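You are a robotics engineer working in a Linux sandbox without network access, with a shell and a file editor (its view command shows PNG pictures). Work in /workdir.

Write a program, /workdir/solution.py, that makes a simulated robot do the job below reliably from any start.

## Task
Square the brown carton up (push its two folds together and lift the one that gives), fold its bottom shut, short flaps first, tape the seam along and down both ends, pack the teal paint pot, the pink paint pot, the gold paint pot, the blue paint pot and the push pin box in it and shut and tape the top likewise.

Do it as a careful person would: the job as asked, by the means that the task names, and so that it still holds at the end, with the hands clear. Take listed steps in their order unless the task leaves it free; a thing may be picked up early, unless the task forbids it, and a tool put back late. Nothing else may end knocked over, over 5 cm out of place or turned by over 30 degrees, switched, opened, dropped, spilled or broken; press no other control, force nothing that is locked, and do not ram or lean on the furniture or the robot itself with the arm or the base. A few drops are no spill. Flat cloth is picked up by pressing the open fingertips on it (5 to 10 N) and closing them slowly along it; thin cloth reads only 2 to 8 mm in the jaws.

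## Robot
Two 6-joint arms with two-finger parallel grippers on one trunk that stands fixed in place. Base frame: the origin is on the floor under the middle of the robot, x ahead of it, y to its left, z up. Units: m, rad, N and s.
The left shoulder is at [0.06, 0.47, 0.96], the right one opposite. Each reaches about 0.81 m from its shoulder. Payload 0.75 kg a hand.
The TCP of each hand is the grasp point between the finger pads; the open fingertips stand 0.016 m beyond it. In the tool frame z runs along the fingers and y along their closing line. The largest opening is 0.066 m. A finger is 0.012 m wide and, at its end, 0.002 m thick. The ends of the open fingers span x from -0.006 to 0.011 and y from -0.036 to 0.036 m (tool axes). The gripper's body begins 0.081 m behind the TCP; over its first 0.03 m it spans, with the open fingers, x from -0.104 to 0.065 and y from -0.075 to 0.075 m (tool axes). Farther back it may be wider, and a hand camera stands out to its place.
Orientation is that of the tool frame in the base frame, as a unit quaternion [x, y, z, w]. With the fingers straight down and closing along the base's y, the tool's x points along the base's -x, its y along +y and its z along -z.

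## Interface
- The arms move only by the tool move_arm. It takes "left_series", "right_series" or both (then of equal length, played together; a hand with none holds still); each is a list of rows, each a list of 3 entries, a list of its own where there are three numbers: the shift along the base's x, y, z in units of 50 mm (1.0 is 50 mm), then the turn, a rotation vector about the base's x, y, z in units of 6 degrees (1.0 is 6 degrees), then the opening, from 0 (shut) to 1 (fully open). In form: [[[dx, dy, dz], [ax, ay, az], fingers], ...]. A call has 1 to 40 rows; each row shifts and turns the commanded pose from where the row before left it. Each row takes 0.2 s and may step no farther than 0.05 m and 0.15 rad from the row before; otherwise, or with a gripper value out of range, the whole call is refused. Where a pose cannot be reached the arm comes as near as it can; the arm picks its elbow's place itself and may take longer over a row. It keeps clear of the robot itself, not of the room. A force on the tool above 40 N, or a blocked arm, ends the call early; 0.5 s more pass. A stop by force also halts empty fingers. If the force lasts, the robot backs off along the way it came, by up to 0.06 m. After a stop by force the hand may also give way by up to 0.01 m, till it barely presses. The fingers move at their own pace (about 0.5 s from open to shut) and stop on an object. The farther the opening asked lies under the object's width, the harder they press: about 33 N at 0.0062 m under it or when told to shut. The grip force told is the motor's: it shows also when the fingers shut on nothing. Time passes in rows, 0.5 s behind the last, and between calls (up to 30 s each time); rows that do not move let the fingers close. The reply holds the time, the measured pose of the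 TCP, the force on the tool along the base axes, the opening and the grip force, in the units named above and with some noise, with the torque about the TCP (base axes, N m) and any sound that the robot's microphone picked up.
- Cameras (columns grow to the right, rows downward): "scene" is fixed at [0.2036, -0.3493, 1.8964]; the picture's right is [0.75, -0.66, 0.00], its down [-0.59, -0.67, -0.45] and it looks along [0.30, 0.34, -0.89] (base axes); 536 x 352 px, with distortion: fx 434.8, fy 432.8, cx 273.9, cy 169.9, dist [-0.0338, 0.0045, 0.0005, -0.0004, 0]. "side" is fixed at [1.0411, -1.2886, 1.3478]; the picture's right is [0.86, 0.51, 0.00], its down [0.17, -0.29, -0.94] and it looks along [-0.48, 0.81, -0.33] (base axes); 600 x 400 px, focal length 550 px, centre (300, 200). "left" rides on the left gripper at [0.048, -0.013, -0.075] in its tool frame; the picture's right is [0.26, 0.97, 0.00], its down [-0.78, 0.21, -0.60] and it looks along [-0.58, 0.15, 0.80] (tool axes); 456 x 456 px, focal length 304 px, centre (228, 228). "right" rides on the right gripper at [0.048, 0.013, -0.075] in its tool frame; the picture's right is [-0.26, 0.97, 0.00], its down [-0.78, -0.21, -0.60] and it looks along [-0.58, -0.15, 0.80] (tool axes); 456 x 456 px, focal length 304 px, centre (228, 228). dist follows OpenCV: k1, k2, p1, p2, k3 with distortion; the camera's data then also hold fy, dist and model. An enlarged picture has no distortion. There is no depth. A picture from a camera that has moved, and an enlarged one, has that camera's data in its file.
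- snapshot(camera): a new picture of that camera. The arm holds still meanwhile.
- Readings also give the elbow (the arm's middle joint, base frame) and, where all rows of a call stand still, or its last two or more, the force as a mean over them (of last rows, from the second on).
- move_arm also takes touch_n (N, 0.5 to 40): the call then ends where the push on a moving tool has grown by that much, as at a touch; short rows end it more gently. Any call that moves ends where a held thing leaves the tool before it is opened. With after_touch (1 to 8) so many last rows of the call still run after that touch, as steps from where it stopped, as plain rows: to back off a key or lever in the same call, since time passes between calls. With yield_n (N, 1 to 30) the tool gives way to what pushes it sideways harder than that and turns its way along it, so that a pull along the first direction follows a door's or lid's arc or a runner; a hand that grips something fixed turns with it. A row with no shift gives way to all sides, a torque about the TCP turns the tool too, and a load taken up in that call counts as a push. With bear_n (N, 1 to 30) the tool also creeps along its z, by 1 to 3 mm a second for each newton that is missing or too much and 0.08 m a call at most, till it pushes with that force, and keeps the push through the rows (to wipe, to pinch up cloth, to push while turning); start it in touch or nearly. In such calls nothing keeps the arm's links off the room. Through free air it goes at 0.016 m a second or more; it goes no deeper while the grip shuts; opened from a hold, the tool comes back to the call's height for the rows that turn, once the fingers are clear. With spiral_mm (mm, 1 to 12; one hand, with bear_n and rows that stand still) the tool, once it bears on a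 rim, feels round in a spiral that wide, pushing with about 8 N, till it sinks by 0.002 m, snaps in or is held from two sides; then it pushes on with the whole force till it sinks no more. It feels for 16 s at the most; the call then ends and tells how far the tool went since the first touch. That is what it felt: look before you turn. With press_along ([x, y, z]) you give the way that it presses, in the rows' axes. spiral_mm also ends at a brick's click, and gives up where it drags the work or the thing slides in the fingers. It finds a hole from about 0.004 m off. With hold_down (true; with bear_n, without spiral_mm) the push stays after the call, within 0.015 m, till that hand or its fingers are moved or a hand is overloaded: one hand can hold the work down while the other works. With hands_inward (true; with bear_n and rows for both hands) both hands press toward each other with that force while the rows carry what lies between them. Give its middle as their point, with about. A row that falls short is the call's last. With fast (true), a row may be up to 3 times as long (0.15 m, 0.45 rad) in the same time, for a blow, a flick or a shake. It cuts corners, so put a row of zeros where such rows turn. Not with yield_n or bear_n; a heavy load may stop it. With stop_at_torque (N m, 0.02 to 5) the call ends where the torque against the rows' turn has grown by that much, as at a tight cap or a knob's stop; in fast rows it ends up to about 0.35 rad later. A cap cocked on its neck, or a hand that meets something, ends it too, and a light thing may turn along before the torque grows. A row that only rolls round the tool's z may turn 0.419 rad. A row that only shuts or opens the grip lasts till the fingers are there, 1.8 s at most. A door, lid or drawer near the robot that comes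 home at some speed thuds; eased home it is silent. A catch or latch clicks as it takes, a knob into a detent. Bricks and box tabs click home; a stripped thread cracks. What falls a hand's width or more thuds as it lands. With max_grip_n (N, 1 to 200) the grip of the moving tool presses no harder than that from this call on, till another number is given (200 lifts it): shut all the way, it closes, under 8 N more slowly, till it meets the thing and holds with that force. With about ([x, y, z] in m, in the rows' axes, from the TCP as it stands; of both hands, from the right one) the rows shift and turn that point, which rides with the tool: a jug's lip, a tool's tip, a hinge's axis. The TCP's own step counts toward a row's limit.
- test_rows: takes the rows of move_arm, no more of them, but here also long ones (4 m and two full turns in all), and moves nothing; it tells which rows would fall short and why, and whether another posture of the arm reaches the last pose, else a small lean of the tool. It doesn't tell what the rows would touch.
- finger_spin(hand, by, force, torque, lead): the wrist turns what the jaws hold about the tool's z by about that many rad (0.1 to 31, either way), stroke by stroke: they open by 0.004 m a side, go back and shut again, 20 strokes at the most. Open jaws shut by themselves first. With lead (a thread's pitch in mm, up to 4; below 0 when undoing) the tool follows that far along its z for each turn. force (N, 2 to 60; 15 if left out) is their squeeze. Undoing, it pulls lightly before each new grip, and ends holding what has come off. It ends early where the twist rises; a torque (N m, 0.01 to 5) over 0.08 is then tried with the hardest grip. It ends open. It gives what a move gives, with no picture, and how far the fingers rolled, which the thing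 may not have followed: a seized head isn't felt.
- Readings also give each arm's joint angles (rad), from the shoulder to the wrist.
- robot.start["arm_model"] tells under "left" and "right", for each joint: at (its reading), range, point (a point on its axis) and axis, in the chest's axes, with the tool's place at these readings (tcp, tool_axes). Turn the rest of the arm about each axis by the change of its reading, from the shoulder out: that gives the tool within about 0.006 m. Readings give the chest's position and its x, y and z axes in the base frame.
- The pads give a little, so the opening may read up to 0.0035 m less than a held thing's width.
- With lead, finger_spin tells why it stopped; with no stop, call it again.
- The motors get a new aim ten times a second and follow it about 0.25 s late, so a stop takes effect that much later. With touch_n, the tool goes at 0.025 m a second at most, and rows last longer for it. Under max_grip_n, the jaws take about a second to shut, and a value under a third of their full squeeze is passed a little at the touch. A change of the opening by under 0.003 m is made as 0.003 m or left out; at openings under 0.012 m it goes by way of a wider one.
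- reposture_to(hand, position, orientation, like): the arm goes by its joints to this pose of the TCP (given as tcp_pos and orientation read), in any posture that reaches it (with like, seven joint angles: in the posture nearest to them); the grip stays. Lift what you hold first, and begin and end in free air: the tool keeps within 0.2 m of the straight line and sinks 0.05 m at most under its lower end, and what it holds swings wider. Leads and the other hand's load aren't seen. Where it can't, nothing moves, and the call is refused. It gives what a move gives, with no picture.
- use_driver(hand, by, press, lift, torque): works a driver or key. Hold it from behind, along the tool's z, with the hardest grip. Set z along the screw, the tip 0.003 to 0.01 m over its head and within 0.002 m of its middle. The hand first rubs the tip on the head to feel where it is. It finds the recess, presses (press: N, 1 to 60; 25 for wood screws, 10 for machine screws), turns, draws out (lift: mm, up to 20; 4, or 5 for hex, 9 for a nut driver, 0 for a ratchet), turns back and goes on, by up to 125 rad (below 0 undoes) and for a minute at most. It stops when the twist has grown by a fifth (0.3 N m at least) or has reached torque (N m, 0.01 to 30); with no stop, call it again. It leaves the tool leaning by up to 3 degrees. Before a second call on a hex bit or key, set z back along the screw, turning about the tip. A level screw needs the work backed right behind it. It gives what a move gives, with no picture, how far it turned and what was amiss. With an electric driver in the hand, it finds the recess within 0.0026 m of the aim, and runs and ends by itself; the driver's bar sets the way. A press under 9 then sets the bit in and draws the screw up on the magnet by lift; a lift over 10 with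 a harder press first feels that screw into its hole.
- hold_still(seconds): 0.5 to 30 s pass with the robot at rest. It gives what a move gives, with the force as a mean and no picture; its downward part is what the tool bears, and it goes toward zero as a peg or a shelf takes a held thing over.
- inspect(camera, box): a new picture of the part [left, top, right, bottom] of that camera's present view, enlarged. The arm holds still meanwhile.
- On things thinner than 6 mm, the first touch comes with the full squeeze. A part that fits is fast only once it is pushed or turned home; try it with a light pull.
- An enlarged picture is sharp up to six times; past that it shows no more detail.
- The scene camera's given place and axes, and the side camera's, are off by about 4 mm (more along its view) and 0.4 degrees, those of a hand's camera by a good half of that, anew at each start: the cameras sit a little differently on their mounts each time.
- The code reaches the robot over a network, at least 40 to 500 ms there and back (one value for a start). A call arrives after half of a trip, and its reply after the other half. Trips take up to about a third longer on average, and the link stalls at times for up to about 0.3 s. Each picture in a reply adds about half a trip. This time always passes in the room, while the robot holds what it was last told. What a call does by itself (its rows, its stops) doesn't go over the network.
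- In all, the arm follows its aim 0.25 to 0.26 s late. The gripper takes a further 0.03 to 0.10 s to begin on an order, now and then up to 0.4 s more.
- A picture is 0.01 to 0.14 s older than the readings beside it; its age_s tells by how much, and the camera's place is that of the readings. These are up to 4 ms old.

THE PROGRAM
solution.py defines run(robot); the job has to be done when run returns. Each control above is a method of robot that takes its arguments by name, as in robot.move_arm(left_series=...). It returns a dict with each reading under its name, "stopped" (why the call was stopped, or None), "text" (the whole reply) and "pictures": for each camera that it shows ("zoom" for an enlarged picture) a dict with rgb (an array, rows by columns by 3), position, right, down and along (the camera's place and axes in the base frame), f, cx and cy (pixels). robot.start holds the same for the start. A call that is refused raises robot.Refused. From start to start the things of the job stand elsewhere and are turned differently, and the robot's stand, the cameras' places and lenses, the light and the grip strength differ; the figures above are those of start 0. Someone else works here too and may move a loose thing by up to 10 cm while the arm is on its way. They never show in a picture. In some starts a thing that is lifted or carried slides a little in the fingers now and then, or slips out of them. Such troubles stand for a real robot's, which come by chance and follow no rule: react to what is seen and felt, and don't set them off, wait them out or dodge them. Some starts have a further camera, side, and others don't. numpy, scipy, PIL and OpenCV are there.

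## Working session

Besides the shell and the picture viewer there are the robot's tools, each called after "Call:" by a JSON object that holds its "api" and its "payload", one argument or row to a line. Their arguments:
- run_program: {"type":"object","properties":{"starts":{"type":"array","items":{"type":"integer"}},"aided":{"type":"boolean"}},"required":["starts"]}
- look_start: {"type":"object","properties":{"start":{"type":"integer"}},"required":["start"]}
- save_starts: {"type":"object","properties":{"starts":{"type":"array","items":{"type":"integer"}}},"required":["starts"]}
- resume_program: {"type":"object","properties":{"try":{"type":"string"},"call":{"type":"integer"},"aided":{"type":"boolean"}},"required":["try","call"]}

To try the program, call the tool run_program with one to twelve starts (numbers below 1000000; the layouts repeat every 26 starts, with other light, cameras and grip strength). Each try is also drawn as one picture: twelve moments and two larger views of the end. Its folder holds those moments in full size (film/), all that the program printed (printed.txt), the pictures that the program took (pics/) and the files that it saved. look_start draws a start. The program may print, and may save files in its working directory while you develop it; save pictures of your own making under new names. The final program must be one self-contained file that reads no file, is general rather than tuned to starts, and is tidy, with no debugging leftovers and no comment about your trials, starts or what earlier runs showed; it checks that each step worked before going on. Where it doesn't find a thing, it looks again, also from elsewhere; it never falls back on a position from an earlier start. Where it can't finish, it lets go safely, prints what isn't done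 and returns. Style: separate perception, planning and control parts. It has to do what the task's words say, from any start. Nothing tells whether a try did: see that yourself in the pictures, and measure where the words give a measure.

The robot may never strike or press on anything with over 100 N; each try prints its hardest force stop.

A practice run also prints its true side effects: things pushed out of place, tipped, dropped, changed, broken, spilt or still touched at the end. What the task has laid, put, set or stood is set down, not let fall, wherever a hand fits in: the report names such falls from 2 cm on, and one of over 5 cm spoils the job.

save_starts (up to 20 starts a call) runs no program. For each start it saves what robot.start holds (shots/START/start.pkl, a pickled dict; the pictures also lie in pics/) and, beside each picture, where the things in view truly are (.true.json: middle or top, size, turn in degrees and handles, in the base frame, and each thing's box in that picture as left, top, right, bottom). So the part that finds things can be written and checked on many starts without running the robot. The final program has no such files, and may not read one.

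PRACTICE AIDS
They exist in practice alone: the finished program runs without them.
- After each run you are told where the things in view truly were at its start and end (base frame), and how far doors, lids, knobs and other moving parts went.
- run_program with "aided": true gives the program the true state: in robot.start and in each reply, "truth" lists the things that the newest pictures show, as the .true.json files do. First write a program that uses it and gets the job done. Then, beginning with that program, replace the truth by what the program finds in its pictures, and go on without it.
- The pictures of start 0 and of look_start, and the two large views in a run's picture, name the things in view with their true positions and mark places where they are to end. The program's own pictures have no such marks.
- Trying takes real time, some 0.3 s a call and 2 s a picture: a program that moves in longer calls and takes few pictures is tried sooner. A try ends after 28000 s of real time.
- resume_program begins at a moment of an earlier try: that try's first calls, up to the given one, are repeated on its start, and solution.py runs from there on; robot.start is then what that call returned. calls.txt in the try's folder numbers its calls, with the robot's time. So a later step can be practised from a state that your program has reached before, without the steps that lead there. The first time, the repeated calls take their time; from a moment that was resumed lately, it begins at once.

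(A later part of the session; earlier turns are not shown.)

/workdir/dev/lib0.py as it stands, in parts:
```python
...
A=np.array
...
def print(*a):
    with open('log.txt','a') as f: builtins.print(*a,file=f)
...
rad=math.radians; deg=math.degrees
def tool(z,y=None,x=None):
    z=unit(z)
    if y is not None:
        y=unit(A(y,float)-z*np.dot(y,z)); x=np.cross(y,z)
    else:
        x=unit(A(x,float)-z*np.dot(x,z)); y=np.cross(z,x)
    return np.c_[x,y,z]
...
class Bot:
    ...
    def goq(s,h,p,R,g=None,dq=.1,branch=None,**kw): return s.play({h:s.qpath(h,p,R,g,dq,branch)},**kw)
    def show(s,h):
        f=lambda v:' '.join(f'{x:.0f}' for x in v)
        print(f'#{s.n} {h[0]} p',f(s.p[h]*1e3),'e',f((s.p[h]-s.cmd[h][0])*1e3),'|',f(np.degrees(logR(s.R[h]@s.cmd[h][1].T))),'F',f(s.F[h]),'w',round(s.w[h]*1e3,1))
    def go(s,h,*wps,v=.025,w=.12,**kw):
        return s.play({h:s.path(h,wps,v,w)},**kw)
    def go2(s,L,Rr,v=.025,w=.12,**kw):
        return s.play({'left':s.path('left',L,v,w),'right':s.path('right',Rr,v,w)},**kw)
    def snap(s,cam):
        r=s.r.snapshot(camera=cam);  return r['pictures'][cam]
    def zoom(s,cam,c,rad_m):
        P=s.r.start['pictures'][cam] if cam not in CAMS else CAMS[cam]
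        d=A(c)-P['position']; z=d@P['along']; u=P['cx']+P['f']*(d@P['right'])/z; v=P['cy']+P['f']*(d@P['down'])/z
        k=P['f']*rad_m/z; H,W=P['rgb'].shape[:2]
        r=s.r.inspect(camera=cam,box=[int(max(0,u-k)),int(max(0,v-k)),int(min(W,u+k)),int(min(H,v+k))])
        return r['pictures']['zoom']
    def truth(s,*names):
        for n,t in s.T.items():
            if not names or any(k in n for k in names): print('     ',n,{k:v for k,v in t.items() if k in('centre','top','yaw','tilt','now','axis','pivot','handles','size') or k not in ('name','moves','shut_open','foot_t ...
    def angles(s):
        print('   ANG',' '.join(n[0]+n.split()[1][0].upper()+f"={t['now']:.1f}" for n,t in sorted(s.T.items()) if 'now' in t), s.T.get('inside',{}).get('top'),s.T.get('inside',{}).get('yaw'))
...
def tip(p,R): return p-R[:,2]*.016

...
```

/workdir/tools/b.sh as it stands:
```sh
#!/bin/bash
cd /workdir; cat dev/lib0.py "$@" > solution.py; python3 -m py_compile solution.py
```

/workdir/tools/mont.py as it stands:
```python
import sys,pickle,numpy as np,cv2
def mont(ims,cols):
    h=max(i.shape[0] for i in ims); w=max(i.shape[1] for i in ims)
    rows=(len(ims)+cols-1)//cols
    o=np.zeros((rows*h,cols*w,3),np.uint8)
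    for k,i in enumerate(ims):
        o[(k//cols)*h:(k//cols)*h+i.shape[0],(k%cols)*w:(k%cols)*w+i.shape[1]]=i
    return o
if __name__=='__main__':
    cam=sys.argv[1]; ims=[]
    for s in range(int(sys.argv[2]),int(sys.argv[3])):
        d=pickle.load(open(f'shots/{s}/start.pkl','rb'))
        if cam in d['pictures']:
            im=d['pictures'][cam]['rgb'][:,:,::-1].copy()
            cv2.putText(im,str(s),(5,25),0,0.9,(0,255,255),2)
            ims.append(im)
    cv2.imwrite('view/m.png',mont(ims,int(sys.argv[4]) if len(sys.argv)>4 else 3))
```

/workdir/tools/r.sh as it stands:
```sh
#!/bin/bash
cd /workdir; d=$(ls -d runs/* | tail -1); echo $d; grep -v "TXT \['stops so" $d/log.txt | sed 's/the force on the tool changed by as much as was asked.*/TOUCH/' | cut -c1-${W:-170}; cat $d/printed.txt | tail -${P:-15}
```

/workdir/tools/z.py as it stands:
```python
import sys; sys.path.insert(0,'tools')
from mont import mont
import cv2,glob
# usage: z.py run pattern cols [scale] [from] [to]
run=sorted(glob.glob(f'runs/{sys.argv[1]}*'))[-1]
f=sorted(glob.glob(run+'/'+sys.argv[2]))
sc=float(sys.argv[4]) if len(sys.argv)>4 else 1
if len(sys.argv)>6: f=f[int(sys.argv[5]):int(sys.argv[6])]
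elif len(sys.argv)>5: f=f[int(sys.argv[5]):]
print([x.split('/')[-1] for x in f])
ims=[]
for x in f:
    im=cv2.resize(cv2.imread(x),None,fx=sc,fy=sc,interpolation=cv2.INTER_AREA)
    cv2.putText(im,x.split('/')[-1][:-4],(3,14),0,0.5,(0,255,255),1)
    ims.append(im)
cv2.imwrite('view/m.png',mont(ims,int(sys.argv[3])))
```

Call:
{"api": "resume_program", "payload": {
  "try": "033_start20",
  "call": 111,
  "aided": true
}}

```text
start 20: the program ran to its end; ended at 623 s after 20 calls; force stops 0; side effects: none; picture: runs/034_start20/film.png
truly, at the start (base frame, m): brown carton middle [0.43, 0.025, 0.742], turned -90.0 degrees; teal paint pot middle [0.59, 0.215, 0.76], turned -79.0 degrees; brown carton inside top [0.388, 0.025, 0.818], turned -90.0 degrees; pink paint pot middle [0.57, 0.3, 0.76], turned -76.0 degrees; gold paint pot middle [0.605, -0.285, 0.76], turned -99.0 degrees; blue paint pot middle [0.62, -0.37, 0.76], turned -103.0 degrees; push pin box middle [0.45, 0.28, 0.757], turned -87.0 degrees; brown carton back bottom flap middle [0.344, -0.125, 0.751], turned to 0.0 degrees (shut 90.0, open 0.0); brown carton back wall middle [0.43, -0.125, 0.751], turned to 178.0 degrees (shut 90.0, open 0.0); brown carton front bottom flap middle [0.344, 0.025, 0.742], turned to 0.0 degrees (shut 90.0, open 0.0); brown carton left bottom flap middle [0.348, 0.055, 0.748], turned to 0.0 degrees (shut 90.0, open 0.0); brown carton back top flap middle [0.516, -0.125, 0.751], turned to 0.0 degrees (shut 90.0, open 0.0); brown carton left wall middle [0.43, 0.055, 0.748], turned to 2.0 degrees (shut 90.0, open 0.0); brown carton front top flap middle [0.516, 0.025, 0.742], turned to 0.0 degrees (shut 90.0, open 0.0); brown carton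 left top flap middle [0.512, 0.055, 0.748], turned to 0.0 degrees (shut 90.0, open 0.0); red tape gun middle [0.442, -0.421, 0.769], turned 10.0 degrees
truly, at the end (base frame, m): brown carton middle [0.314, -0.066, 0.864], turned -2.0 degrees; teal paint pot middle [0.59, 0.215, 0.76], turned -79.0 degrees; brown carton inside top [0.316, 0.011, 0.906], turned -2.0 degrees; pink paint pot middle [0.57, 0.3, 0.76], turned -76.0 degrees; gold paint pot middle [0.605, -0.285, 0.76], turned -99.0 degrees; blue paint pot middle [0.62, -0.37, 0.76], turned -103.0 degrees; push pin box middle [0.447, 0.281, 0.757], turned -88.0 degrees; brown carton left bottom flap middle [0.251, 0.012, 0.913], turned to 82.1 degrees (shut 90.0, open 0.0); brown carton back bottom flap middle [0.325, 0.088, 0.95], turned to -0.9 degrees (shut 90.0, open 0.0); brown carton front bottom flap middle [0.314, -0.066, 0.95], turned to -0.2 degrees (shut 90.0, open 0.0); brown carton left wall middle [0.213, 0.014, 0.864], turned to 87.4 degrees (shut 90.0, open 0.0); brown carton right bottom flap middle [0.392, 0.01, 0.924], turned to 66.3 degrees (shut 90.0, open 0.0); brown carton back wall middle [0.325, 0.088, 0.864], turned to 92.6 degrees (shut 90.0, open 0.0); brown carton right wall middle [0.426, 0.008, 0.864], turned to 87.4 degrees (shut 90.0, open 0.0); brown carton left top flap middle [0.212, 0.014, 0.782], turned to -0.5 degrees (shut 90.0, open 0.0); brown carton back top flap middle [0.325, 0.087, 0.778], turned to 1.2 degrees (shut 90.0, open 0.0)
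truly, parts that move: brown carton back bottom flap turns from 90 (shut) to 0 (open) degrees: 0 at the start, -1.3 to 0 on the way, -0.9 at the end; brown carton back wall turns from 90 (shut) to 0 (open) degrees: 178 at the start, 92.5 to 178 on the way, 92.6 at the end; brown carton front bottom flap turns from 90 (shut) to 0 (open) degrees: 0 at the start, -0.3 to 0 on the way, -0.2 at the end; brown carton left bottom flap turns from 90 (shut) to 0 (open) degrees: 0 at the start, 0 to 137.2 on the way, 82.1 at the end; brown carton back top flap turns from 90 (shut) to 0 (open) degrees: 0 at the start, 0 to 1.4 on the way, 1.2 at the end; brown carton left wall turns from 90 (shut) to 0 (open) degrees: 2 at the start, 2 to 87.5 on the way, 87.4 at the end; brown carton front top flap turns from 90 (shut) to 0 (open) degrees: 0 at the start, 0 to 1.3 on the way, 0.5 at the end; brown carton left top flap turns from 90 (shut) to 0 (open) degrees: 0 at the start, -0.6 to 0 on the way, -0.5 at the end
```

```bash
cd /workdir; tools/r.sh | grep -v flip
```

```text
runs/034_start20
#112 l p 302 13 889 e 12 -2 2 | 2 1 0 F 6 -6 4 w 0.0
   ANG bB=-1.2 bT=1.0 bW=92.7 fB=-0.3 fT=1.0 lB=136.5 lT=-0.6 lW=87.3 rB=66.7 [0.37, 0.004, 0.906] 2.0
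   ANG bB=-1.2 bT=1.0 bW=92.8 fB=-0.3 fT=1.0 lB=137.2 lT=-0.6 lW=87.2 rB=66.7 [0.37, 0.004, 0.906] 2.0
#114 l p 306 13 960 e 1 -3 -14 | 3 3 -1 F 0 0 -4 w 0.0
   ANG bB=-1.2 bT=1.0 bW=92.6 fB=-0.3 fT=0.9 lB=82.1 lT=-0.6 lW=87.4 rB=66.7 [0.36, 0.006, 0.906] 2.0
#115 l p 288 16 894 e 11 -3 6 | 2 1 0 F 3 -4 4 w 0.0
   ANG bB=-1.2 bT=0.7 bW=92.8 fB=-0.3 fT=0.9 lB=132.6 lT=-0.6 lW=87.2 rB=66.7 [0.356, 0.006, 0.906] 2.0
   ANG bB=-1.2 bT=0.7 bW=92.9 fB=-0.3 fT=0.9 lB=135.5 lT=-0.6 lW=87.1 rB=66.6 [0.356, 0.006, 0.906] 2.0
#117 l p 293 15 961 e 2 -3 -13 | 3 2 -1 F -0 0 -3 w 0.0
   ANG bB=-1.2 bT=0.9 bW=92.6 fB=-0.3 fT=0.8 lB=82.1 lT=-0.6 lW=87.4 rB=66.6 [0.348, 0.008, 0.906] 3.0
#118 l p 276 19 894 e 11 -1 6 | 1 1 0 F 3 -4 4 w 0.0
   ANG bB=-1.2 bT=0.6 bW=93.1 fB=-0.3 fT=0.8 lB=131.3 lT=-0.6 lW=86.9 rB=66.6 [0.343, 0.009, 0.906] 3.0
   ANG bB=-1.1 bT=0.7 bW=93.2 fB=-0.3 fT=0.7 lB=135.1 lT=-0.5 lW=86.8 rB=66.5 [0.341, 0.01, 0.906] 3.0
#122 l p 279 18 962 e 3 -4 -12 | 3 2 -1 F -1 0 -4 w 0.0
   ANG bB=-1.1 bT=0.8 bW=92.6 fB=-0.3 fT=0.7 lB=82.1 lT=-0.5 lW=87.4 rB=66.5 [0.335, 0.012, 0.906] 3.0
#123 l p 262 22 896 e 10 -3 8 | 1 1 -0 F 3 -3 4 w 0.0
   ANG bB=-1.1 bT=0.8 bW=92.9 fB=-0.3 fT=0.7 lB=128.6 lT=-0.5 lW=87.1 rB=66.5 [0.327, 0.013, 0.908] 3.0
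   ANG bB=-0.9 bT=0.8 bW=93.1 fB=-0.2 fT=0.5 lB=133.4 lT=-0.5 lW=86.9 rB=66.3 [0.325, 0.013, 0.908] 3.0
#130 l p 263 21 961 e 3 -4 -13 | 3 2 -1 F -1 1 -4 w 0.0
   ANG bB=-0.9 bT=1.2 bW=92.6 fB=-0.2 fT=0.5 lB=82.1 lT=-0.5 lW=87.4 rB=66.3 [0.316, 0.011, 0.906] -2.0
   ANG bB=-0.9 bT=1.2 bW=92.6 fB=-0.2 fT=0.5 lB=82.1 lT=-0.5 lW=87.4 rB=66.3 [0.316, 0.011, 0.906] -2.0
```

```bash
cd /workdir; cat > dev/e18.py <<'E'
def run(robot):
    b=Bot(robot,('033',111,20))
    Z=A([0,0,1.]); ex=A([1,0,0.]); ey=A([0,1,0.])
    c=A([.3765,.0035,.908])
    R=tool(-Z-ey*.1,x=-ey)
    def P(l,h,g=0): return tip(c+ex*(l-.004)+ey*.018+Z*h,R),R,g
    b.go('left',P(-.03,.05,0),P(0,.05,.6))
    b.go('left',P(0,.003,.6),v=.012); b.angles()
    for g in (.7,.8,.9):
        b.go('left',(None,None,g)); b.angles()
    b.zoom('scene',c,.13); b.snap('left')
    b.go('left',P(0,-.007,.87),P(0,-.017,.83),P(0,-.025,.8),v=.005); b.angles()
    b.zoom('scene',c,.13); b.snap('left'); b.zoom('side',c,.2)
    b.truth('carton','wall')
E
tools/b.sh dev/e18.py
```

```text
(no output)
```

Call:
{"api": "resume_program", "payload": {
  "try": "033_start20",
  "call": 111,
  "aided": true
}}

```text
start 20: the program ran to its end; ended at 272 s after 11 calls; force stops 0; side effects: kit carton left bottom is still touched; kit carton right bottom is still touched; picture: runs/035_start20/film.png
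truly, at the start (base frame, m): brown carton middle [0.43, 0.025, 0.742], turned -90.0 degrees; teal paint pot middle [0.59, 0.215, 0.76], turned -79.0 degrees; brown carton inside top [0.388, 0.025, 0.818], turned -90.0 degrees; pink paint pot middle [0.57, 0.3, 0.76], turned -76.0 degrees; gold paint pot middle [0.605, -0.285, 0.76], turned -99.0 degrees; blue paint pot middle [0.62, -0.37, 0.76], turned -103.0 degrees; push pin box middle [0.45, 0.28, 0.757], turned -87.0 degrees; brown carton back bottom flap middle [0.344, -0.125, 0.751], turned to 0.0 degrees (shut 90.0, open 0.0); brown carton back wall middle [0.43, -0.125, 0.751], turned to 178.0 degrees (shut 90.0, open 0.0); brown carton front bottom flap middle [0.344, 0.025, 0.742], turned to 0.0 degrees (shut 90.0, open 0.0); brown carton left bottom flap middle [0.348, 0.055, 0.748], turned to 0.0 degrees (shut 90.0, open 0.0); brown carton back top flap middle [0.516, -0.125, 0.751], turned to 0.0 degrees (shut 90.0, open 0.0); brown carton left wall middle [0.43, 0.055, 0.748], turned to 2.0 degrees (shut 90.0, open 0.0); brown carton front top flap middle [0.516, 0.025, 0.742], turned to 0.0 degrees (shut 90.0, open 0.0); brown carton left top flap middle [0.512, 0.055, 0.748], turned to 0.0 degrees (shut 90.0, open 0.0); red tape gun middle [0.442, -0.421, 0.769], turned 10.0 degrees
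truly, at the end (base frame, m): brown carton middle [0.379, -0.079, 0.864], turned 2.0 degrees; teal paint pot middle [0.59, 0.215, 0.76], turned -79.0 degrees; brown carton inside top [0.376, -0.002, 0.906], turned 2.0 degrees; pink paint pot middle [0.57, 0.3, 0.76], turned -76.0 degrees; gold paint pot middle [0.605, -0.285, 0.76], turned -99.0 degrees; blue paint pot middle [0.62, -0.37, 0.76], turned -103.0 degrees; push pin box middle [0.447, 0.281, 0.757], turned -88.0 degrees; brown carton back bottom flap middle [0.381, 0.076, 0.95], turned to -1.2 degrees (shut 90.0, open 0.0); brown carton left bottom flap middle [0.307, -0.005, 0.925], turned to 63.9 degrees (shut 90.0, open 0.0); brown carton right bottom flap middle [0.456, 0.002, 0.93], turned to 55.1 degrees (shut 90.0, open 0.0); brown carton back wall middle [0.381, 0.075, 0.864], turned to 92.9 degrees (shut 90.0, open 0.0); brown carton front bottom flap middle [0.379, -0.079, 0.95], turned to -0.5 degrees (shut 90.0, open 0.0); brown carton right wall middle [0.487, 0.001, 0.864], turned to 87.1 degrees (shut 90.0, open 0.0); brown carton left wall middle [0.273, -0.005, 0.864], turned to 87.1 degrees (shut 90.0, open 0.0); brown carton back top flap middle [0.381, 0.077, 0.778], turned to -2.6 degrees (shut 90.0, open 0.0); brown carton front top flap middle [0.378, -0.077, 0.778], turned to 2.9 degrees (shut 90.0, open 0.0)
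truly, parts that move: brown carton back bottom flap turns from 90 (shut) to 0 (open) degrees: 0 at the start, -1.2 to 0 on the way, -1.2 at the end; brown carton back wall turns from 90 (shut) to 0 (open) degrees: 178 at the start, 92.6 to 178 on the way, 92.9 at the end; brown carton front bottom flap turns from 90 (shut) to 0 (open) degrees: 0 at the start, -0.5 to 0 on the way, -0.5 at the end; brown carton left bottom flap turns from 90 (shut) to 0 (open) degrees: 0 at the start, 0 to 74.4 on the way, 63.9 at the end; brown carton back top flap turns from 90 (shut) to 0 (open) degrees: 0 at the start, -2.6 to 1 on the way, -2.6 at the end; brown carton left wall turns from 90 (shut) to 0 (open) degrees: 2 at the start, 2 to 87.4 on the way, 87.1 at the end; brown carton front top flap turns from 90 (shut) to 0 (open) degrees: 0 at the start, 0 to 2.9 on the way, 2.9 at the end; brown carton left top flap turns from 90 (shut) to 0 (open) degrees: 0 at the start, 0 to 0 on the way, 0 at the end
```

```bash
cd /workdir; tools/r.sh | grep -v flip; python3 tools/z.py $(ls runs | tail -1) 'pics/*.png' 3 0.8 
```

```text
runs/035_start20
#112 l p 376 20 973 e 3 -3 -1 | 2 2 -0 F -9 12 -4 w 40.1
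#113 l p 376 19 923 e 4 -4 -4 | 2 2 -0 F 5 -8 2 w 39.9
   ANG bB=-1.2 bT=1.0 bW=92.7 fB=-0.3 fT=1.0 lB=74.4 lW=87.3 rB=67.9 rW=87.3 [0.374, 0.003, 0.906] 2.0
#114 l p 377 19 923 e 4 -4 -4 | 2 2 0 F 7 -12 6 w 44.5
   ANG bB=-1.2 bT=0.8 bW=92.7 fB=-0.3 fT=1.0 lB=74.1 lW=87.3 rB=68.1 rW=87.3 [0.376, 0.003, 0.906] 2.0
#115 l p 377 18 930 e 5 -5 3 | 1 1 0 F 3 -5 8 w 50.7
   ANG bB=-1.2 bT=0.5 bW=92.7 fB=-0.3 fT=1.3 lB=68.5 lW=87.3 rB=61.9 rW=87.3 [0.376, 0.002, 0.906] 2.0
#116 l p 378 17 938 e 6 -6 11 | 1 1 0 F 0 -1 6 w 58.3
   ANG bB=-1.2 bT=0.0 bW=92.8 fB=-0.3 fT=1.8 lB=62.5 lW=87.2 rB=55.2 rW=87.2 [0.376, 0.002, 0.906] 2.0
#119 l p 379 13 926 e 6 -10 27 | -0 0 0 F 1 -3 20 w 47.9
   ANG bB=-1.2 bT=-2.5 bW=92.9 fB=-0.5 fT=2.9 lB=63.8 lW=87.1 rB=55.0 rW=87.1 [0.376, -0.002, 0.906] 2.0
      carton {'centre': [0.379, -0.079, 0.864], 'size': [0.21, 0.096, 0.004], 'yaw': 2.0, 'tilt': 90}
      back wall {'centre': [0.381, 0.075, 0.864], 'axis': [0.0, 0.0, 1.0], 'pivot': [0.486, 0.076, 0.864], 'now': 92.9}
      right wall {'centre': [0.487, 0.001, 0.864], 'axis': [0.0, 0.0, 1.0], 'pivot': [0.483, -0.074, 0.864], 'now': 87.1}
      left wall {'centre': [0.273, -0.005, 0.864], 'axis': [0.0, 0.0, 1.0], 'pivot': [0.277, 0.07, 0.864], 'now': 87.1}
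['161_zoom.png', '162_left.png', '165_zoom.png', '166_left.png', '167_zoom.png']
```

View /workdir/view/m.png

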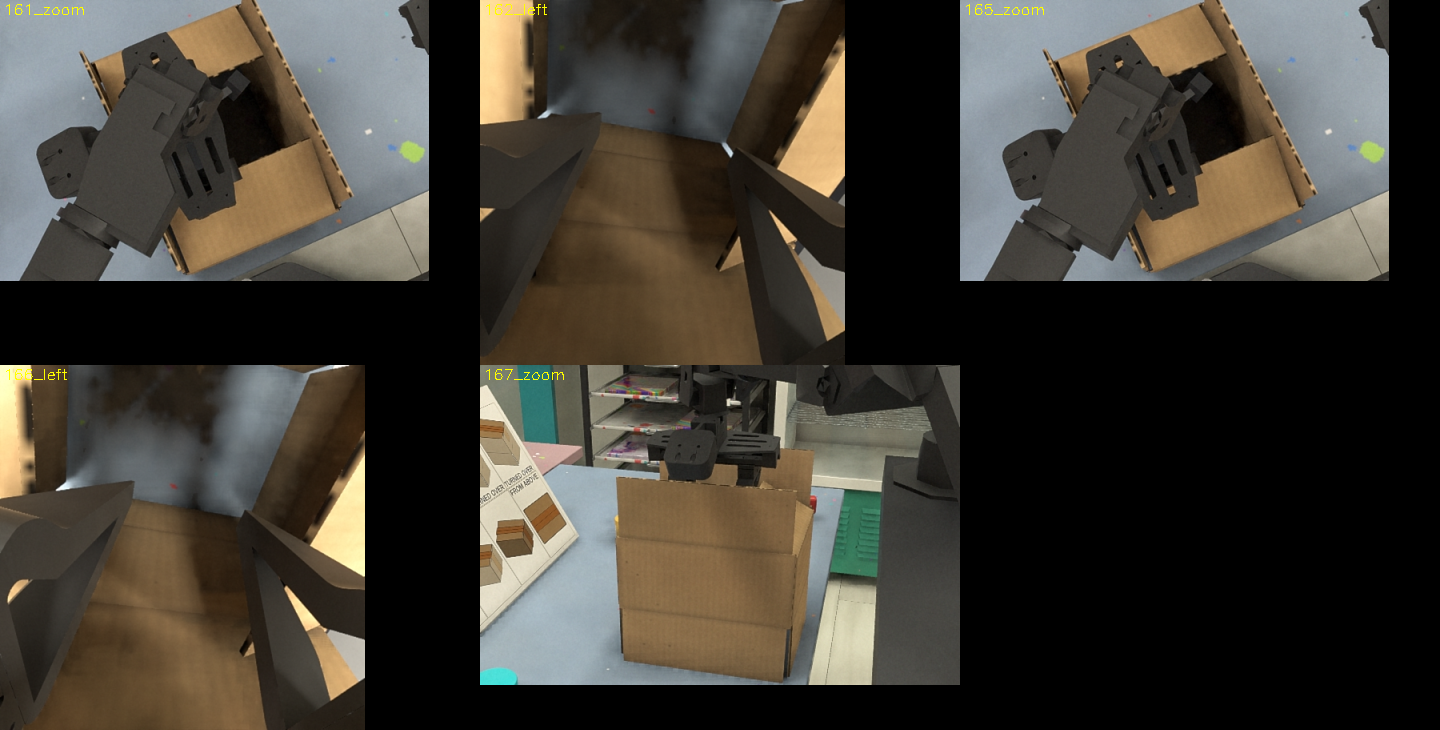

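```bash
cd /workdir; cat > dev/e19.py <<'E'
def run(robot):
    b=Bot(robot,('035',112,20))
    Z=A([0,0,1.]); ex=A([1,0,0.]); ey=A([0,1,0.])
    c=A([.3765,.0035,.908])
    R=tool(-Z-ey*.1,x=-ey)
    def P(l,h,g=0): return tip(c+ex*(l-.004)+ey*.018+Z*h,R),R,g
    print('A: force-limited opening')
    b.go('left',P(0,.013,.6),v=.012); b.angles()
    b.go('left',(None,None,1),max_grip_n=4); b.r.hold_still(seconds=1); b.show('left'); b.angles()
    b.go('left',P(0,-.005,1),v=.005); b.angles()
    b.go('left',P(0,-.02,1),v=.005); b.angles()
    b.go('left',P(0,.05,.6),v=.02,max_grip_n=200); b.angles()
    for w in (.82,.7):
        print('B: fixed',w)
        b.go('left',P(0,.04,w))
        for h in (.005,-.01,-.02,-.03):
            b.go('left',P(0,h,w),v=.006); b.angles()
        b.go('left',P(0,.05,.6),v=.02); b.angles()
E
tools/b.sh dev/e19.py
```

```text
(no output)
```

Call:
{"api": "resume_program", "payload": {
  "try": "035_start20",
  "call": 112,
  "aided": true
}}

```text
start 20: the program ran to its end; ended at 290 s after 18 calls; force stops 0; side effects: none; picture: runs/036_start20/film.png
truly, at the start (base frame, m): brown carton middle [0.43, 0.025, 0.742], turned -90.0 degrees; teal paint pot middle [0.59, 0.215, 0.76], turned -79.0 degrees; brown carton inside top [0.388, 0.025, 0.818], turned -90.0 degrees; pink paint pot middle [0.57, 0.3, 0.76], turned -76.0 degrees; gold paint pot middle [0.605, -0.285, 0.76], turned -99.0 degrees; blue paint pot middle [0.62, -0.37, 0.76], turned -103.0 degrees; push pin box middle [0.45, 0.28, 0.757], turned -87.0 degrees; brown carton back bottom flap middle [0.344, -0.125, 0.751], turned to 0.0 degrees (shut 90.0, open 0.0); brown carton back wall middle [0.43, -0.125, 0.751], turned to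 178.0 degrees (shut 90.0, open 0.0); brown carton front bottom flap middle [0.344, 0.025, 0.742], turned to 0.0 degrees (shut 90.0, open 0.0); brown carton left bottom flap middle [0.348, 0.055, 0.748], turned to 0.0 degrees (shut 90.0, open 0.0); brown carton back top flap middle [0.516, -0.125, 0.751], turned to 0.0 degrees (shut 90.0, open 0.0); brown carton left wall middle [0.43, 0.055, 0.748], turned to 2.0 degrees (shut 90.0, open 0.0); brown carton front top flap middle [0.516, 0.025, 0.742], turned to 0.0 degrees (shut 90.0, open 0.0); brown carton left top flap middle [0.512, 0.055, 0.748], turned to 0.0 degrees (shut 90.0, open 0.0); red tape gun middle [0.442, -0.421, 0.769], turned 10.0 degrees
truly, at the end (base frame, m): brown carton middle [0.378, -0.073, 0.864], turned 2.0 degrees; teal paint pot middle [0.59, 0.215, 0.76], turned -79.0 degrees; brown carton inside top [0.376, 0.004, 0.906], turned 2.0 degrees; pink paint pot middle [0.57, 0.3, 0.76], turned -76.0 degrees; gold paint pot middle [0.605, -0.285, 0.76], turned -99.0 degrees; blue paint pot middle [0.62, -0.37, 0.76], turned -103.0 degrees; push pin box middle [0.447, 0.281, 0.757], turned -88.0 degrees; brown carton back bottom flap middle [0.38, 0.082, 0.95], turned to -1.2 degrees (shut 90.0, open 0.0); brown carton right bottom flap middle [0.451, 0.007, 0.923], turned to 67.1 degrees (shut 90.0, open 0.0); brown carton left bottom flap middle [0.309, 0.001, 0.918], turned to 74.4 degrees (shut 90.0, open 0.0); brown carton front bottom flap middle [0.378, -0.074, 0.95], turned to -1.0 degrees (shut 90.0, open 0.0); brown carton back wall middle [0.38, 0.081, 0.864], turned to 92.5 degrees (shut 90.0, open 0.0); brown carton left wall middle [0.272, 0.001, 0.864], turned to 87.5 degrees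 (shut 90.0, open 0.0); brown carton right wall middle [0.486, 0.007, 0.864], turned to 87.5 degrees (shut 90.0, open 0.0); brown carton back top flap middle [0.38, 0.08, 0.778], turned to 1.3 degrees (shut 90.0, open 0.0); brown carton front top flap middle [0.378, -0.073, 0.778], turned to 0.1 degrees (shut 90.0, open 0.0)
truly, parts that move: brown carton back bottom flap turns from 90 (shut) to 0 (open) degrees: 0 at the start, -1.2 to 0 on the way, -1.2 at the end; brown carton back wall turns from 90 (shut) to 0 (open) degrees: 178 at the start, 92.5 to 178 on the way, 92.5 at the end; brown carton front bottom flap turns from 90 (shut) to 0 (open) degrees: 0 at the start, -1 to 0 on the way, -1 at the end; brown carton left bottom flap turns from 90 (shut) to 0 (open) degrees: 0 at the start, 0 to 87.4 on the way, 74.4 at the end; brown carton back top flap turns from 90 (shut) to 0 (open) degrees: 0 at the start, -4.4 to 1.3 on the way, 1.3 at the end; brown carton left wall turns from 90 (shut) to 0 (open) degrees: 2 at the start, 2 to 87.5 on the way, 87.5 at the end; brown carton front top flap turns from 90 (shut) to 0 (open) degrees: 0 at the start, 0 to 6.3 on the way, 0.1 at the end; brown carton left top flap turns from 90 (shut) to 0 (open) degrees: 0 at the start, 0 to 0 on the way, 0 at the end
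```

```bash
cd /workdir; tools/r.sh | grep -v flip
```

```text
runs/036_start20
A: force-limited opening
#113 l p 377 18 935 e 5 -5 -2 | 2 2 -0 F 5 -6 2 w 40.1
   ANG bB=-1.2 bT=1.0 bW=92.6 fB=-0.3 fT=1.0 lB=74.4 lW=87.4 rB=66.7 rW=87.4 [0.373, 0.003, 0.906] 2.0
#114 l p 378 18 944 e 5 -5 7 | 1 1 0 F 1 -2 8 w 63.8
#115 l p 378 18 944 e 5 -5 7 | 1 1 0 F 3 -5 8 w 63.8
   ANG bB=-1.2 bT=0.8 bW=92.7 fB=-0.3 fT=1.1 lB=65.5 lW=87.3 rB=58.2 rW=87.3 [0.376, 0.003, 0.906] 2.0
#116 l p 378 15 941 e 5 -8 22 | -0 0 -0 F 2 -5 18 w 61.2
   ANG bB=-1.2 bT=-1.2 bW=92.7 fB=-0.3 fT=3.2 lB=68.8 lW=87.3 rB=60.3 rW=87.3 [0.376, 0.0, 0.906] 2.0
#117 l p 378 11 937 e 6 -12 33 | -1 -0 -0 F 2 -6 26 w 58.0
   ANG bB=-1.2 bT=-4.4 bW=92.7 fB=-0.3 fT=6.3 lB=72.2 lW=87.3 rB=63.0 rW=87.3 [0.376, -0.004, 0.906] 2.0
#118 l p 374 19 971 e 2 -4 -3 | 2 2 -1 F -8 11 -3 w 39.7
   ANG bB=-1.2 bT=1.1 bW=92.7 fB=-0.6 fT=0.4 lB=74.4 lW=87.3 rB=67.1 rW=87.3 [0.375, 0.003, 0.906] 2.0
B: fixed 0.82
#119 l p 375 19 960 e 3 -4 -4 | 2 2 -1 F -1 1 -2 w 53.8
#120 l p 377 17 931 e 4 -6 2 | 2 2 -0 F 6 -10 8 w 52.1
   ANG bB=-1.2 bT=1.0 bW=92.8 fB=-0.8 fT=0.5 lB=76.2 lW=87.2 rB=69.4 rW=87.2 [0.375, 0.002, 0.906] 2.0
#121 l p 376 16 927 e 4 -7 13 | 1 1 -0 F 3 -7 13 w 50.0
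   ANG bB=-1.2 bT=-0.1 bW=92.8 fB=-1.0 fT=1.5 lB=79.6 lW=87.2 rB=72.1 rW=87.2 [0.375, 0.001, 0.906] 2.0
#122 l p 376 14 923 e 4 -9 19 | 0 1 -1 F 4 -6 16 w 48.3
   ANG bB=-1.2 bT=-1.1 bW=92.7 fB=-1.0 fT=2.5 lB=83.0 lW=87.3 rB=75.2 rW=87.3 [0.376, -0.001, 0.906] 2.0
#123 l p 376 13 919 e 4 -10 25 | -0 0 -1 F 0 -3 18 w 46.9
   ANG bB=-1.2 bT=-2.2 bW=92.6 fB=-1.0 fT=3.4 lB=86.0 lW=87.4 rB=77.9 rW=87.4 [0.376, -0.002, 0.906] 2.0
#124 l p 375 17 973 e 3 -6 -1 | 2 2 -1 F -10 12 -3 w 40.1
   ANG bB=-1.2 bT=0.9 bW=92.6 fB=-1.0 fT=0.6 lB=74.4 lW=87.4 rB=67.1 rW=87.4 [0.375, 0.004, 0.906] 1.0
B: fixed 0.7
#125 l p 376 16 958 e 4 -7 -6 | 2 2 -1 F 7 -10 2 w 46.0
#126 l p 375 18 924 e 3 -5 -5 | 2 2 -0 F 7 -11 4 w 45.0
   ANG bB=-1.2 bT=0.8 bW=92.6 fB=-1.0 fT=0.6 lB=75.6 lW=87.4 rB=68.2 rW=87.4 [0.375, 0.003, 0.906] 1.0
#127 l p 376 16 920 e 4 -7 6 | 1 2 -0 F 2 -6 9 w 42.8
   ANG bB=-1.2 bT=-0.1 bW=92.7 fB=-1.0 fT=1.2 lB=79.1 lW=87.3 rB=71.3 rW=87.3 [0.376, 0.002, 0.906] 2.0
#128 l p 376 16 914 e 3 -7 10 | 1 1 -0 F 3 -7 12 w 40.5
   ANG bB=-1.2 bT=-0.4 bW=92.6 fB=-1.0 fT=1.4 lB=83.3 lW=87.3 rB=75.2 rW=87.4 [0.376, 0.001, 0.906] 2.0
#129 l p 376 14 909 e 3 -9 15 | 1 1 -1 F 4 -6 13 w 38.8
   ANG bB=-1.2 bT=-1.3 bW=92.6 fB=-1.0 fT=2.2 lB=87.4 lW=87.4 rB=79.0 rW=87.4 [0.376, 0.0, 0.906] 2.0
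#130 l p 376 18 973 e 4 -5 -1 | 2 2 -0 F -2 3 -1 w 40.7
   ANG bB=-1.2 bT=1.3 bW=92.5 fB=-1.0 fT=0.1 lB=74.4 lW=87.5 rB=67.1 rW=87.5 [0.376, 0.004, 0.906] 2.0
```

```bash
cd /workdir; cat > dev/e20.py <<'E'
def run(robot):
    b=Bot(robot,('035',112,20))
    Z=A([0,0,1.]); ex=A([1,0,0.]); ey=A([0,1,0.])
    c=A([.3765,.0035,.908])
    R=tool(-Z-ey*.12,x=-ey)
    def P(l,h,g=0): return tip(c+ex*(l-.004)+ey*.03+Z*h,R),R,g
    def pose(s,a,r,lean,off=0):
        R=tool(-Z-s*ey*np.tan(rad(lean)),x=-s*ey)
        d=Z*np.cos(rad(a))-s*ey*np.sin(rad(a)); n=Z*np.sin(rad(a))+s*ey*np.cos(rad(a))
        return tip(c+Z*.004+s*ey*.077+d*r+n*(.004+off)-ex*.004,R),R,0
    def up(p,h): return (p[0]+Z*h,p[1],p[2])
    b.go('left',P(0,.04,.8))
    for h,w in ((.012,.8),(0,.75),(-.012,.69),(-.022,.64)):
        b.go('left',P(0,h,w),v=.006); b.angles()
    b.goq('right',*up(pose(-1,0,.055,55,.03),.03),branch=1)
    b.go('right',pose(-1,0,.055,55,.015))
    for a in (15,30,45,55):
        b.go('right',pose(-1,a,.05,55),v=.01); b.angles()
    b.zoom('side',c,.22); b.zoom('scene',c,.2)
    b.go('left',P(0,-.01,.4),P(0,.03,.3),(P(0,.085,0)[0]+ey*.03,tool(-Z-ey*.4,x=-ey),0)); b.angles()
    b.go('left',up(pose(1,0,.055,35,.03),.04),pose(1,0,.055,35,.015))
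    for a,a2 in ((15,55),(35,55),(55,55),(75,75),(95,95),(110,110)):
        b.go2([pose(1,a,.05,35)],[pose(-1,a2,.05,40)],v=.01); b.angles()
    b.r.hold_still(seconds=5)
    b.zoom('side',c,.22)
    b.go2([up(pose(1,60,.05,35,.03),.02)],[up(pose(-1,60,.05,35,.03),.02)],quiet=True); b.angles()
    b.zoom('side',c,.22)
    b.truth('carton','wall')
E
tools/b.sh dev/e20.py
```

```text
(no output)
```

Call:
{"api": "resume_program", "payload": {
  "try": "035_start20",
  "call": 112,
  "aided": true
}}

```text
start 20: the program ran to its end; ended at 305 s after 25 calls; force stops 0; side effects: none; picture: runs/037_start20/film.png
truly, at the start (base frame, m): brown carton middle [0.43, 0.025, 0.742], turned -90.0 degrees; teal paint pot middle [0.59, 0.215, 0.76], turned -79.0 degrees; brown carton inside top [0.388, 0.025, 0.818], turned -90.0 degrees; pink paint pot middle [0.57, 0.3, 0.76], turned -76.0 degrees; gold paint pot middle [0.605, -0.285, 0.76], turned -99.0 degrees; blue paint pot middle [0.62, -0.37, 0.76], turned -103.0 degrees; push pin box middle [0.45, 0.28, 0.757], turned -87.0 degrees; brown carton back bottom flap middle [0.344, -0.125, 0.751], turned to 0.0 degrees (shut 90.0, open 0.0); brown carton back wall middle [0.43, -0.125, 0.751], turned to 178.0 degrees (shut 90.0, open 0.0); brown carton front bottom flap middle [0.344, 0.025, 0.742], turned to 0.0 degrees (shut 90.0, open 0.0); brown carton left bottom flap middle [0.348, 0.055, 0.748], turned to 0.0 degrees (shut 90.0, open 0.0); brown carton back top flap middle [0.516, -0.125, 0.751], turned to 0.0 degrees (shut 90.0, open 0.0); brown carton left wall middle [0.43, 0.055, 0.748], turned to 2.0 degrees (shut 90.0, open 0.0); brown carton front top flap middle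 [0.516, 0.025, 0.742], turned to 0.0 degrees (shut 90.0, open 0.0); brown carton left top flap middle [0.512, 0.055, 0.748], turned to 0.0 degrees (shut 90.0, open 0.0); red tape gun middle [0.442, -0.421, 0.769], turned 10.0 degrees
truly, at the end (base frame, m): brown carton middle [0.375, -0.015, 0.864], turned -3.0 degrees; teal paint pot middle [0.59, 0.215, 0.76], turned -79.0 degrees; brown carton inside top [0.379, 0.062, 0.906], turned -3.0 degrees; pink paint pot middle [0.57, 0.3, 0.76], turned -76.0 degrees; gold paint pot middle [0.605, -0.285, 0.76], turned -99.0 degrees; blue paint pot middle [0.62, -0.37, 0.76], turned -103.0 degrees; push pin box middle [0.447, 0.281, 0.757], turned -88.0 degrees; brown carton front bottom flap middle [0.375, -0.015, 0.95], turned to 0.1 degrees (shut 90.0, open 0.0); brown carton back bottom flap middle [0.39, 0.138, 0.95], turned to -0.2 degrees (shut 90.0, open 0.0); brown carton left bottom flap middle [0.313, 0.064, 0.917], turned to 76.4 degrees (shut 90.0, open 0.0); brown carton right bottom flap middle [0.454, 0.059, 0.923], turned to 66.9 degrees (shut 90.0, open 0.0); brown carton back wall middle [0.39, 0.138, 0.864], turned to 92.6 degrees (shut 90.0, open 0.0); brown carton left wall middle [0.276, 0.067, 0.864], turned to 87.4 degrees (shut 90.0, open 0.0); brown carton right wall middle [0.489, 0.056, 0.864], turned to 87.4 degrees (shut 90.0, open 0.0); brown carton front top flap middle [0.375, -0.015, 0.778], turned to -0.8 degrees (shut 90.0, open 0.0); brown carton back top flap middle [0.39, 0.137, 0.778], turned to 1.7 degrees (shut 90.0, open 0.0)
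truly, parts that move: brown carton back bottom flap turns from 90 (shut) to 0 (open) degrees: 0 at the start, -1.2 to 0 on the way, -0.2 at the end; brown carton back wall turns from 90 (shut) to 0 (open) degrees: 178 at the start, 91.3 to 178 on the way, 92.6 at the end; brown carton front bottom flap turns from 90 (shut) to 0 (open) degrees: 0 at the start, -0.8 to 14.5 on the way, 0.1 at the end; brown carton left bottom flap turns from 90 (shut) to 0 (open) degrees: 0 at the start, 0 to 83.4 on the way, 76.4 at the end; brown carton back top flap turns from 90 (shut) to 0 (open) degrees: 0 at the start, -0.7 to 7.8 on the way, 1.7 at the end; brown carton left wall turns from 90 (shut) to 0 (open) degrees: 2 at the start, 2 to 88.7 on the way, 87.4 at the end; brown carton front top flap turns from 90 (shut) to 0 (open) degrees: 0 at the start, -0.9 to 1 on the way, -0.8 at the end; brown carton left top flap turns from 90 (shut) to 0 (open) degrees: 0 at the start, -0.6 to 0 on the way, -0.6 at the end
```

```bash
cd /workdir; tools/r.sh | grep -v flip; python3 tools/z.py $(ls runs | tail -1) 'pics/*.png' 4 0.8 
```

```text
runs/037_start20
#113 l p 378 30 952 e 5 -6 -12 | 3 3 -0 F 10 -13 2 w 53.0
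#114 l p 377 30 931 e 4 -5 -5 | 2 2 -0 F 7 -11 4 w 52.4
   ANG bB=-1.2 bT=0.9 bW=92.7 fB=-0.3 lB=75.2 lW=87.3 rB=72.1 rT=-0.0 rW=87.3 [0.375, 0.003, 0.906] 2.0
#115 l p 377 30 926 e 4 -6 3 | 2 2 -0 F 4 -8 7 w 47.9
   ANG bB=-1.2 bT=0.5 bW=92.7 fB=-0.3 lB=76.6 lT=-0.6 lW=87.3 rB=68.8 rW=87.3 [0.376, 0.003, 0.906] 2.0
#116 l p 377 29 920 e 5 -6 8 | 1 2 -0 F -1 -1 8 w 42.8
   ANG bB=-1.2 bT=0.1 bW=92.7 fB=-0.4 lB=78.9 lT=-0.6 lW=87.3 rB=70.3 rW=87.3 [0.376, 0.002, 0.906] 2.0
#117 l p 378 28 913 e 5 -7 11 | 1 1 -0 F 3 -5 11 w 37.8
   ANG bB=-1.2 bT=-0.6 bW=92.6 fB=-0.4 lB=81.7 lT=-0.6 lW=87.4 rB=73.1 rW=87.4 [0.377, 0.001, 0.906] 1.0
   q [ 0.71  0.05  1.65 -0.17  1.26 -2.39] -> [0.54 0.11 1.91 1.13 0.89 1.45]
#118 r p 371 -120 1017 e -2 1 11 | -2 1 2 F 1 1 3 w 0.0
#119 r p 375 -109 987 e 2 -4 11 | -2 1 1 F 2 0 3 w 0.0
#120 r p 380 -91 974 e 8 -13 4 | -2 2 -0 F -6 -11 -0 w 0.0
   ANG bB=-1.2 bT=1.5 bW=91.9 fB=6.6 lB=82.3 lT=-0.6 lW=88.1 rB=73.4 rW=88.1 [0.38, 0.002, 0.906] 2.0
#121 r p 387 -86 970 e 15 -21 3 | -3 2 -1 F -6 -15 1 w 0.0
   ANG bB=-1.2 bT=4.2 bW=91.6 fB=9.8 lB=82.5 lT=-0.6 lW=88.3 rB=73.6 rW=88.3 [0.384, 0.005, 0.906] 3.0
#122 r p 395 -81 963 e 23 -27 4 | -3 1 -2 F -5 -17 4 w 0.0
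   ANG bB=-1.2 bT=5.7 bW=91.3 fB=13.7 lB=82.9 lT=-0.6 lW=88.7 rB=74.1 rW=88.7 [0.385, 0.008, 0.906] 3.0
#123 r p 398 -78 957 e 26 -30 4 | -3 1 -3 F -4 -19 4 w 0.0
   ANG bB=-1.2 bT=7.6 bW=91.3 fB=14.4 lB=83.2 lT=-0.6 lW=88.7 rB=74.3 rW=88.7 [0.389, 0.012, 0.906] 3.0
#126 l p 380 58 1000 e 8 -7 -9 | 3 2 -0 F 9 -9 2 w 0.0
   ANG bB=-1.2 bW=92.8 fB=-0.8 fT=-0.6 lB=76.5 lT=-0.6 lW=87.2 rB=67.1 rW=87.2 [0.378, 0.047, 0.906] -3.0
#127 l p 380 106 986 e 7 -2 6 | 2 1 -0 F 1 -0 3 w 0.0
#128 l p 376 80 974 e 3 -0 -0 | 2 2 -1 F -7 6 -2 w 0.0
#128 r p 373 -50 961 e 0 -5 4 | -2 2 0 F -6 -6 -2 w 0.0
   ANG bB=-1.2 bT=0.9 bW=92.8 fB=-0.8 fT=-0.6 lB=76.5 lW=87.2 rB=67.1 rW=87.2 [0.378, 0.048, 0.906] -3.0
#129 l p 376 64 967 e 4 0 -1 | 2 2 -1 F -6 7 -1 w 0.0
#129 r p 373 -51 960 e 0 -5 4 | -2 2 0 F -5 -5 -1 w 0.0
   ANG bB=-1.2 bT=0.9 bW=92.8 fB=-0.8 fT=-0.6 lB=76.5 lW=87.2 rB=67.1 rW=87.2 [0.378, 0.048, 0.906] -3.0
#130 l p 376 52 957 e 4 1 -0 | 2 2 -1 F -6 8 -2 w 0.0
#130 r p 373 -50 960 e 1 -5 4 | -2 2 0 F -5 -5 -1 w 0.0
   ANG bB=-1.2 bT=0.9 bW=92.8 fB=-0.8 fT=-0.6 lB=76.5 lW=87.2 rB=67.1 rW=87.2 [0.378, 0.048, 0.906] -3.0
#131 l p 378 43 941 e 5 0 -1 | 2 2 -0 F -5 5 0 w 0.0
#131 r p 373 -43 946 e 1 -7 5 | -2 2 0 F -5 -4 0 w 0.0
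   ANG bB=-1.2 bT=1.7 bW=92.6 fB=0.1 fT=-0.8 lB=76.5 lW=87.4 rB=67.0 rW=87.4 [0.378, 0.054, 0.906] -3.0
#132 l p 381 37 929 e 9 -2 4 | 2 1 -0 F 1 -1 3 w 0.0
#132 r p 376 -37 934 e 3 -3 10 | -2 1 0 F 0 0 3 w 0.0
   ANG bB=-1.2 bT=1.8 bW=92.6 fB=0.1 fT=-0.9 lB=76.4 lW=87.4 rB=66.9 rW=87.4 [0.379, 0.06, 0.906] -4.0
#133 l p 380 36 922 e 8 -5 10 | 1 1 -1 F 3 -3 9 w 0.0
#133 r p 374 -38 921 e 2 -3 10 | -2 1 0 F 2 1 3 w 0.0
   ANG bB=-0.2 bT=1.7 bW=92.6 fB=0.1 fT=-0.8 lB=76.4 lW=87.4 rB=66.9 rW=87.4 [0.379, 0.06, 0.906] -4.0
   ANG bB=-0.2 bT=1.7 bW=92.6 fB=0.1 fT=-0.8 lB=76.4 lW=87.4 rB=66.9 rW=87.4 [0.379, 0.062, 0.906] -3.0
      carton {'centre': [0.375, -0.015, 0.864], 'size': [0.21, 0.096, 0.004], 'yaw': -3.0, 'tilt': 90}
      back wall {'centre': [0.39, 0.138, 0.864], 'axis': [0.0, 0.0, 1.0], 'pivot': [0.494, 0.131, 0.864], 'now': 92.6}
      left wall {'centre': [0.276, 0.067, 0.864], 'axis': [0.0, 0.0, 1.0], 'pivot': [0.285, 0.142, 0.864], 'now': 87.4}
      right wall {'centre': [0.489, 0.056, 0.864], 'axis': [0.0, 0.0, 1.0], 'pivot': [0.48, -0.019, 0.864], 'now': 87.4}
['170_zoom.png', '171_zoom.png', '182_zoom.png', '184_zoom.png']
```

View /workdir/view/m.png

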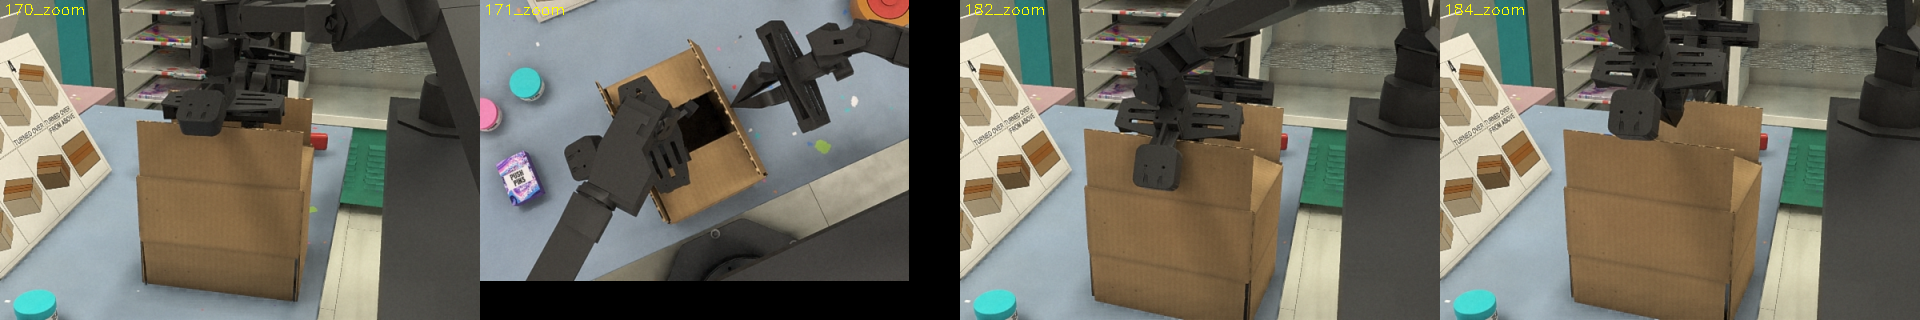

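```bash
cd /workdir; cat > dev/e21.py <<'E'
def run(robot):
    b=Bot(robot,('035',112,20))
    Z=A([0,0,1.]); ex=A([1,0,0.]); ey=A([0,1,0.])
    c=A([.3765,.0035,.908])
    R=tool(-Z-ey*.1,x=-ey)
    def P(l,h,g=0): return tip(c+ex*(l-.004)+ey*.03+Z*h,R),R,g
    def pose(s,a,r,lean,off=0):
        R=tool(-Z-s*ey*np.tan(rad(lean)),x=-s*ey)
        d=Z*np.cos(rad(a))-s*ey*np.sin(rad(a)); n=Z*np.sin(rad(a))+s*ey*np.cos(rad(a))
        return tip(c+Z*.004+s*ey*.077+d*r+n*(.004+off)-ex*.004,R),R,0
    def up(p,h): return (p[0]+Z*h,p[1],p[2])
    w=.057
    b.go('left',P(0,.05,w/.066))
    for h in (.015,.008,.001,-.006,-.013,-.02,-.027):
        b.go('left',P(0,h,w/.066),v=.006); b.angles()
        if w-b.w['left']>.0045:
            w-=.003; b.go('left',(None,None,w/.066)); b.angles()
    b.goq('right',*up(pose(-1,0,.055,55,.03),.03),branch=1)
    b.go('right',pose(-1,0,.055,55,.015))
    for a in (20,40,60):
        b.go('right',pose(-1,a,.05,55),v=.01); b.angles()
    b.zoom('side',c,.22); b.zoom('scene',c,.2)
    b.truth('carton','wall')
E
tools/b.sh dev/e21.py
```

```text
(no output)
```

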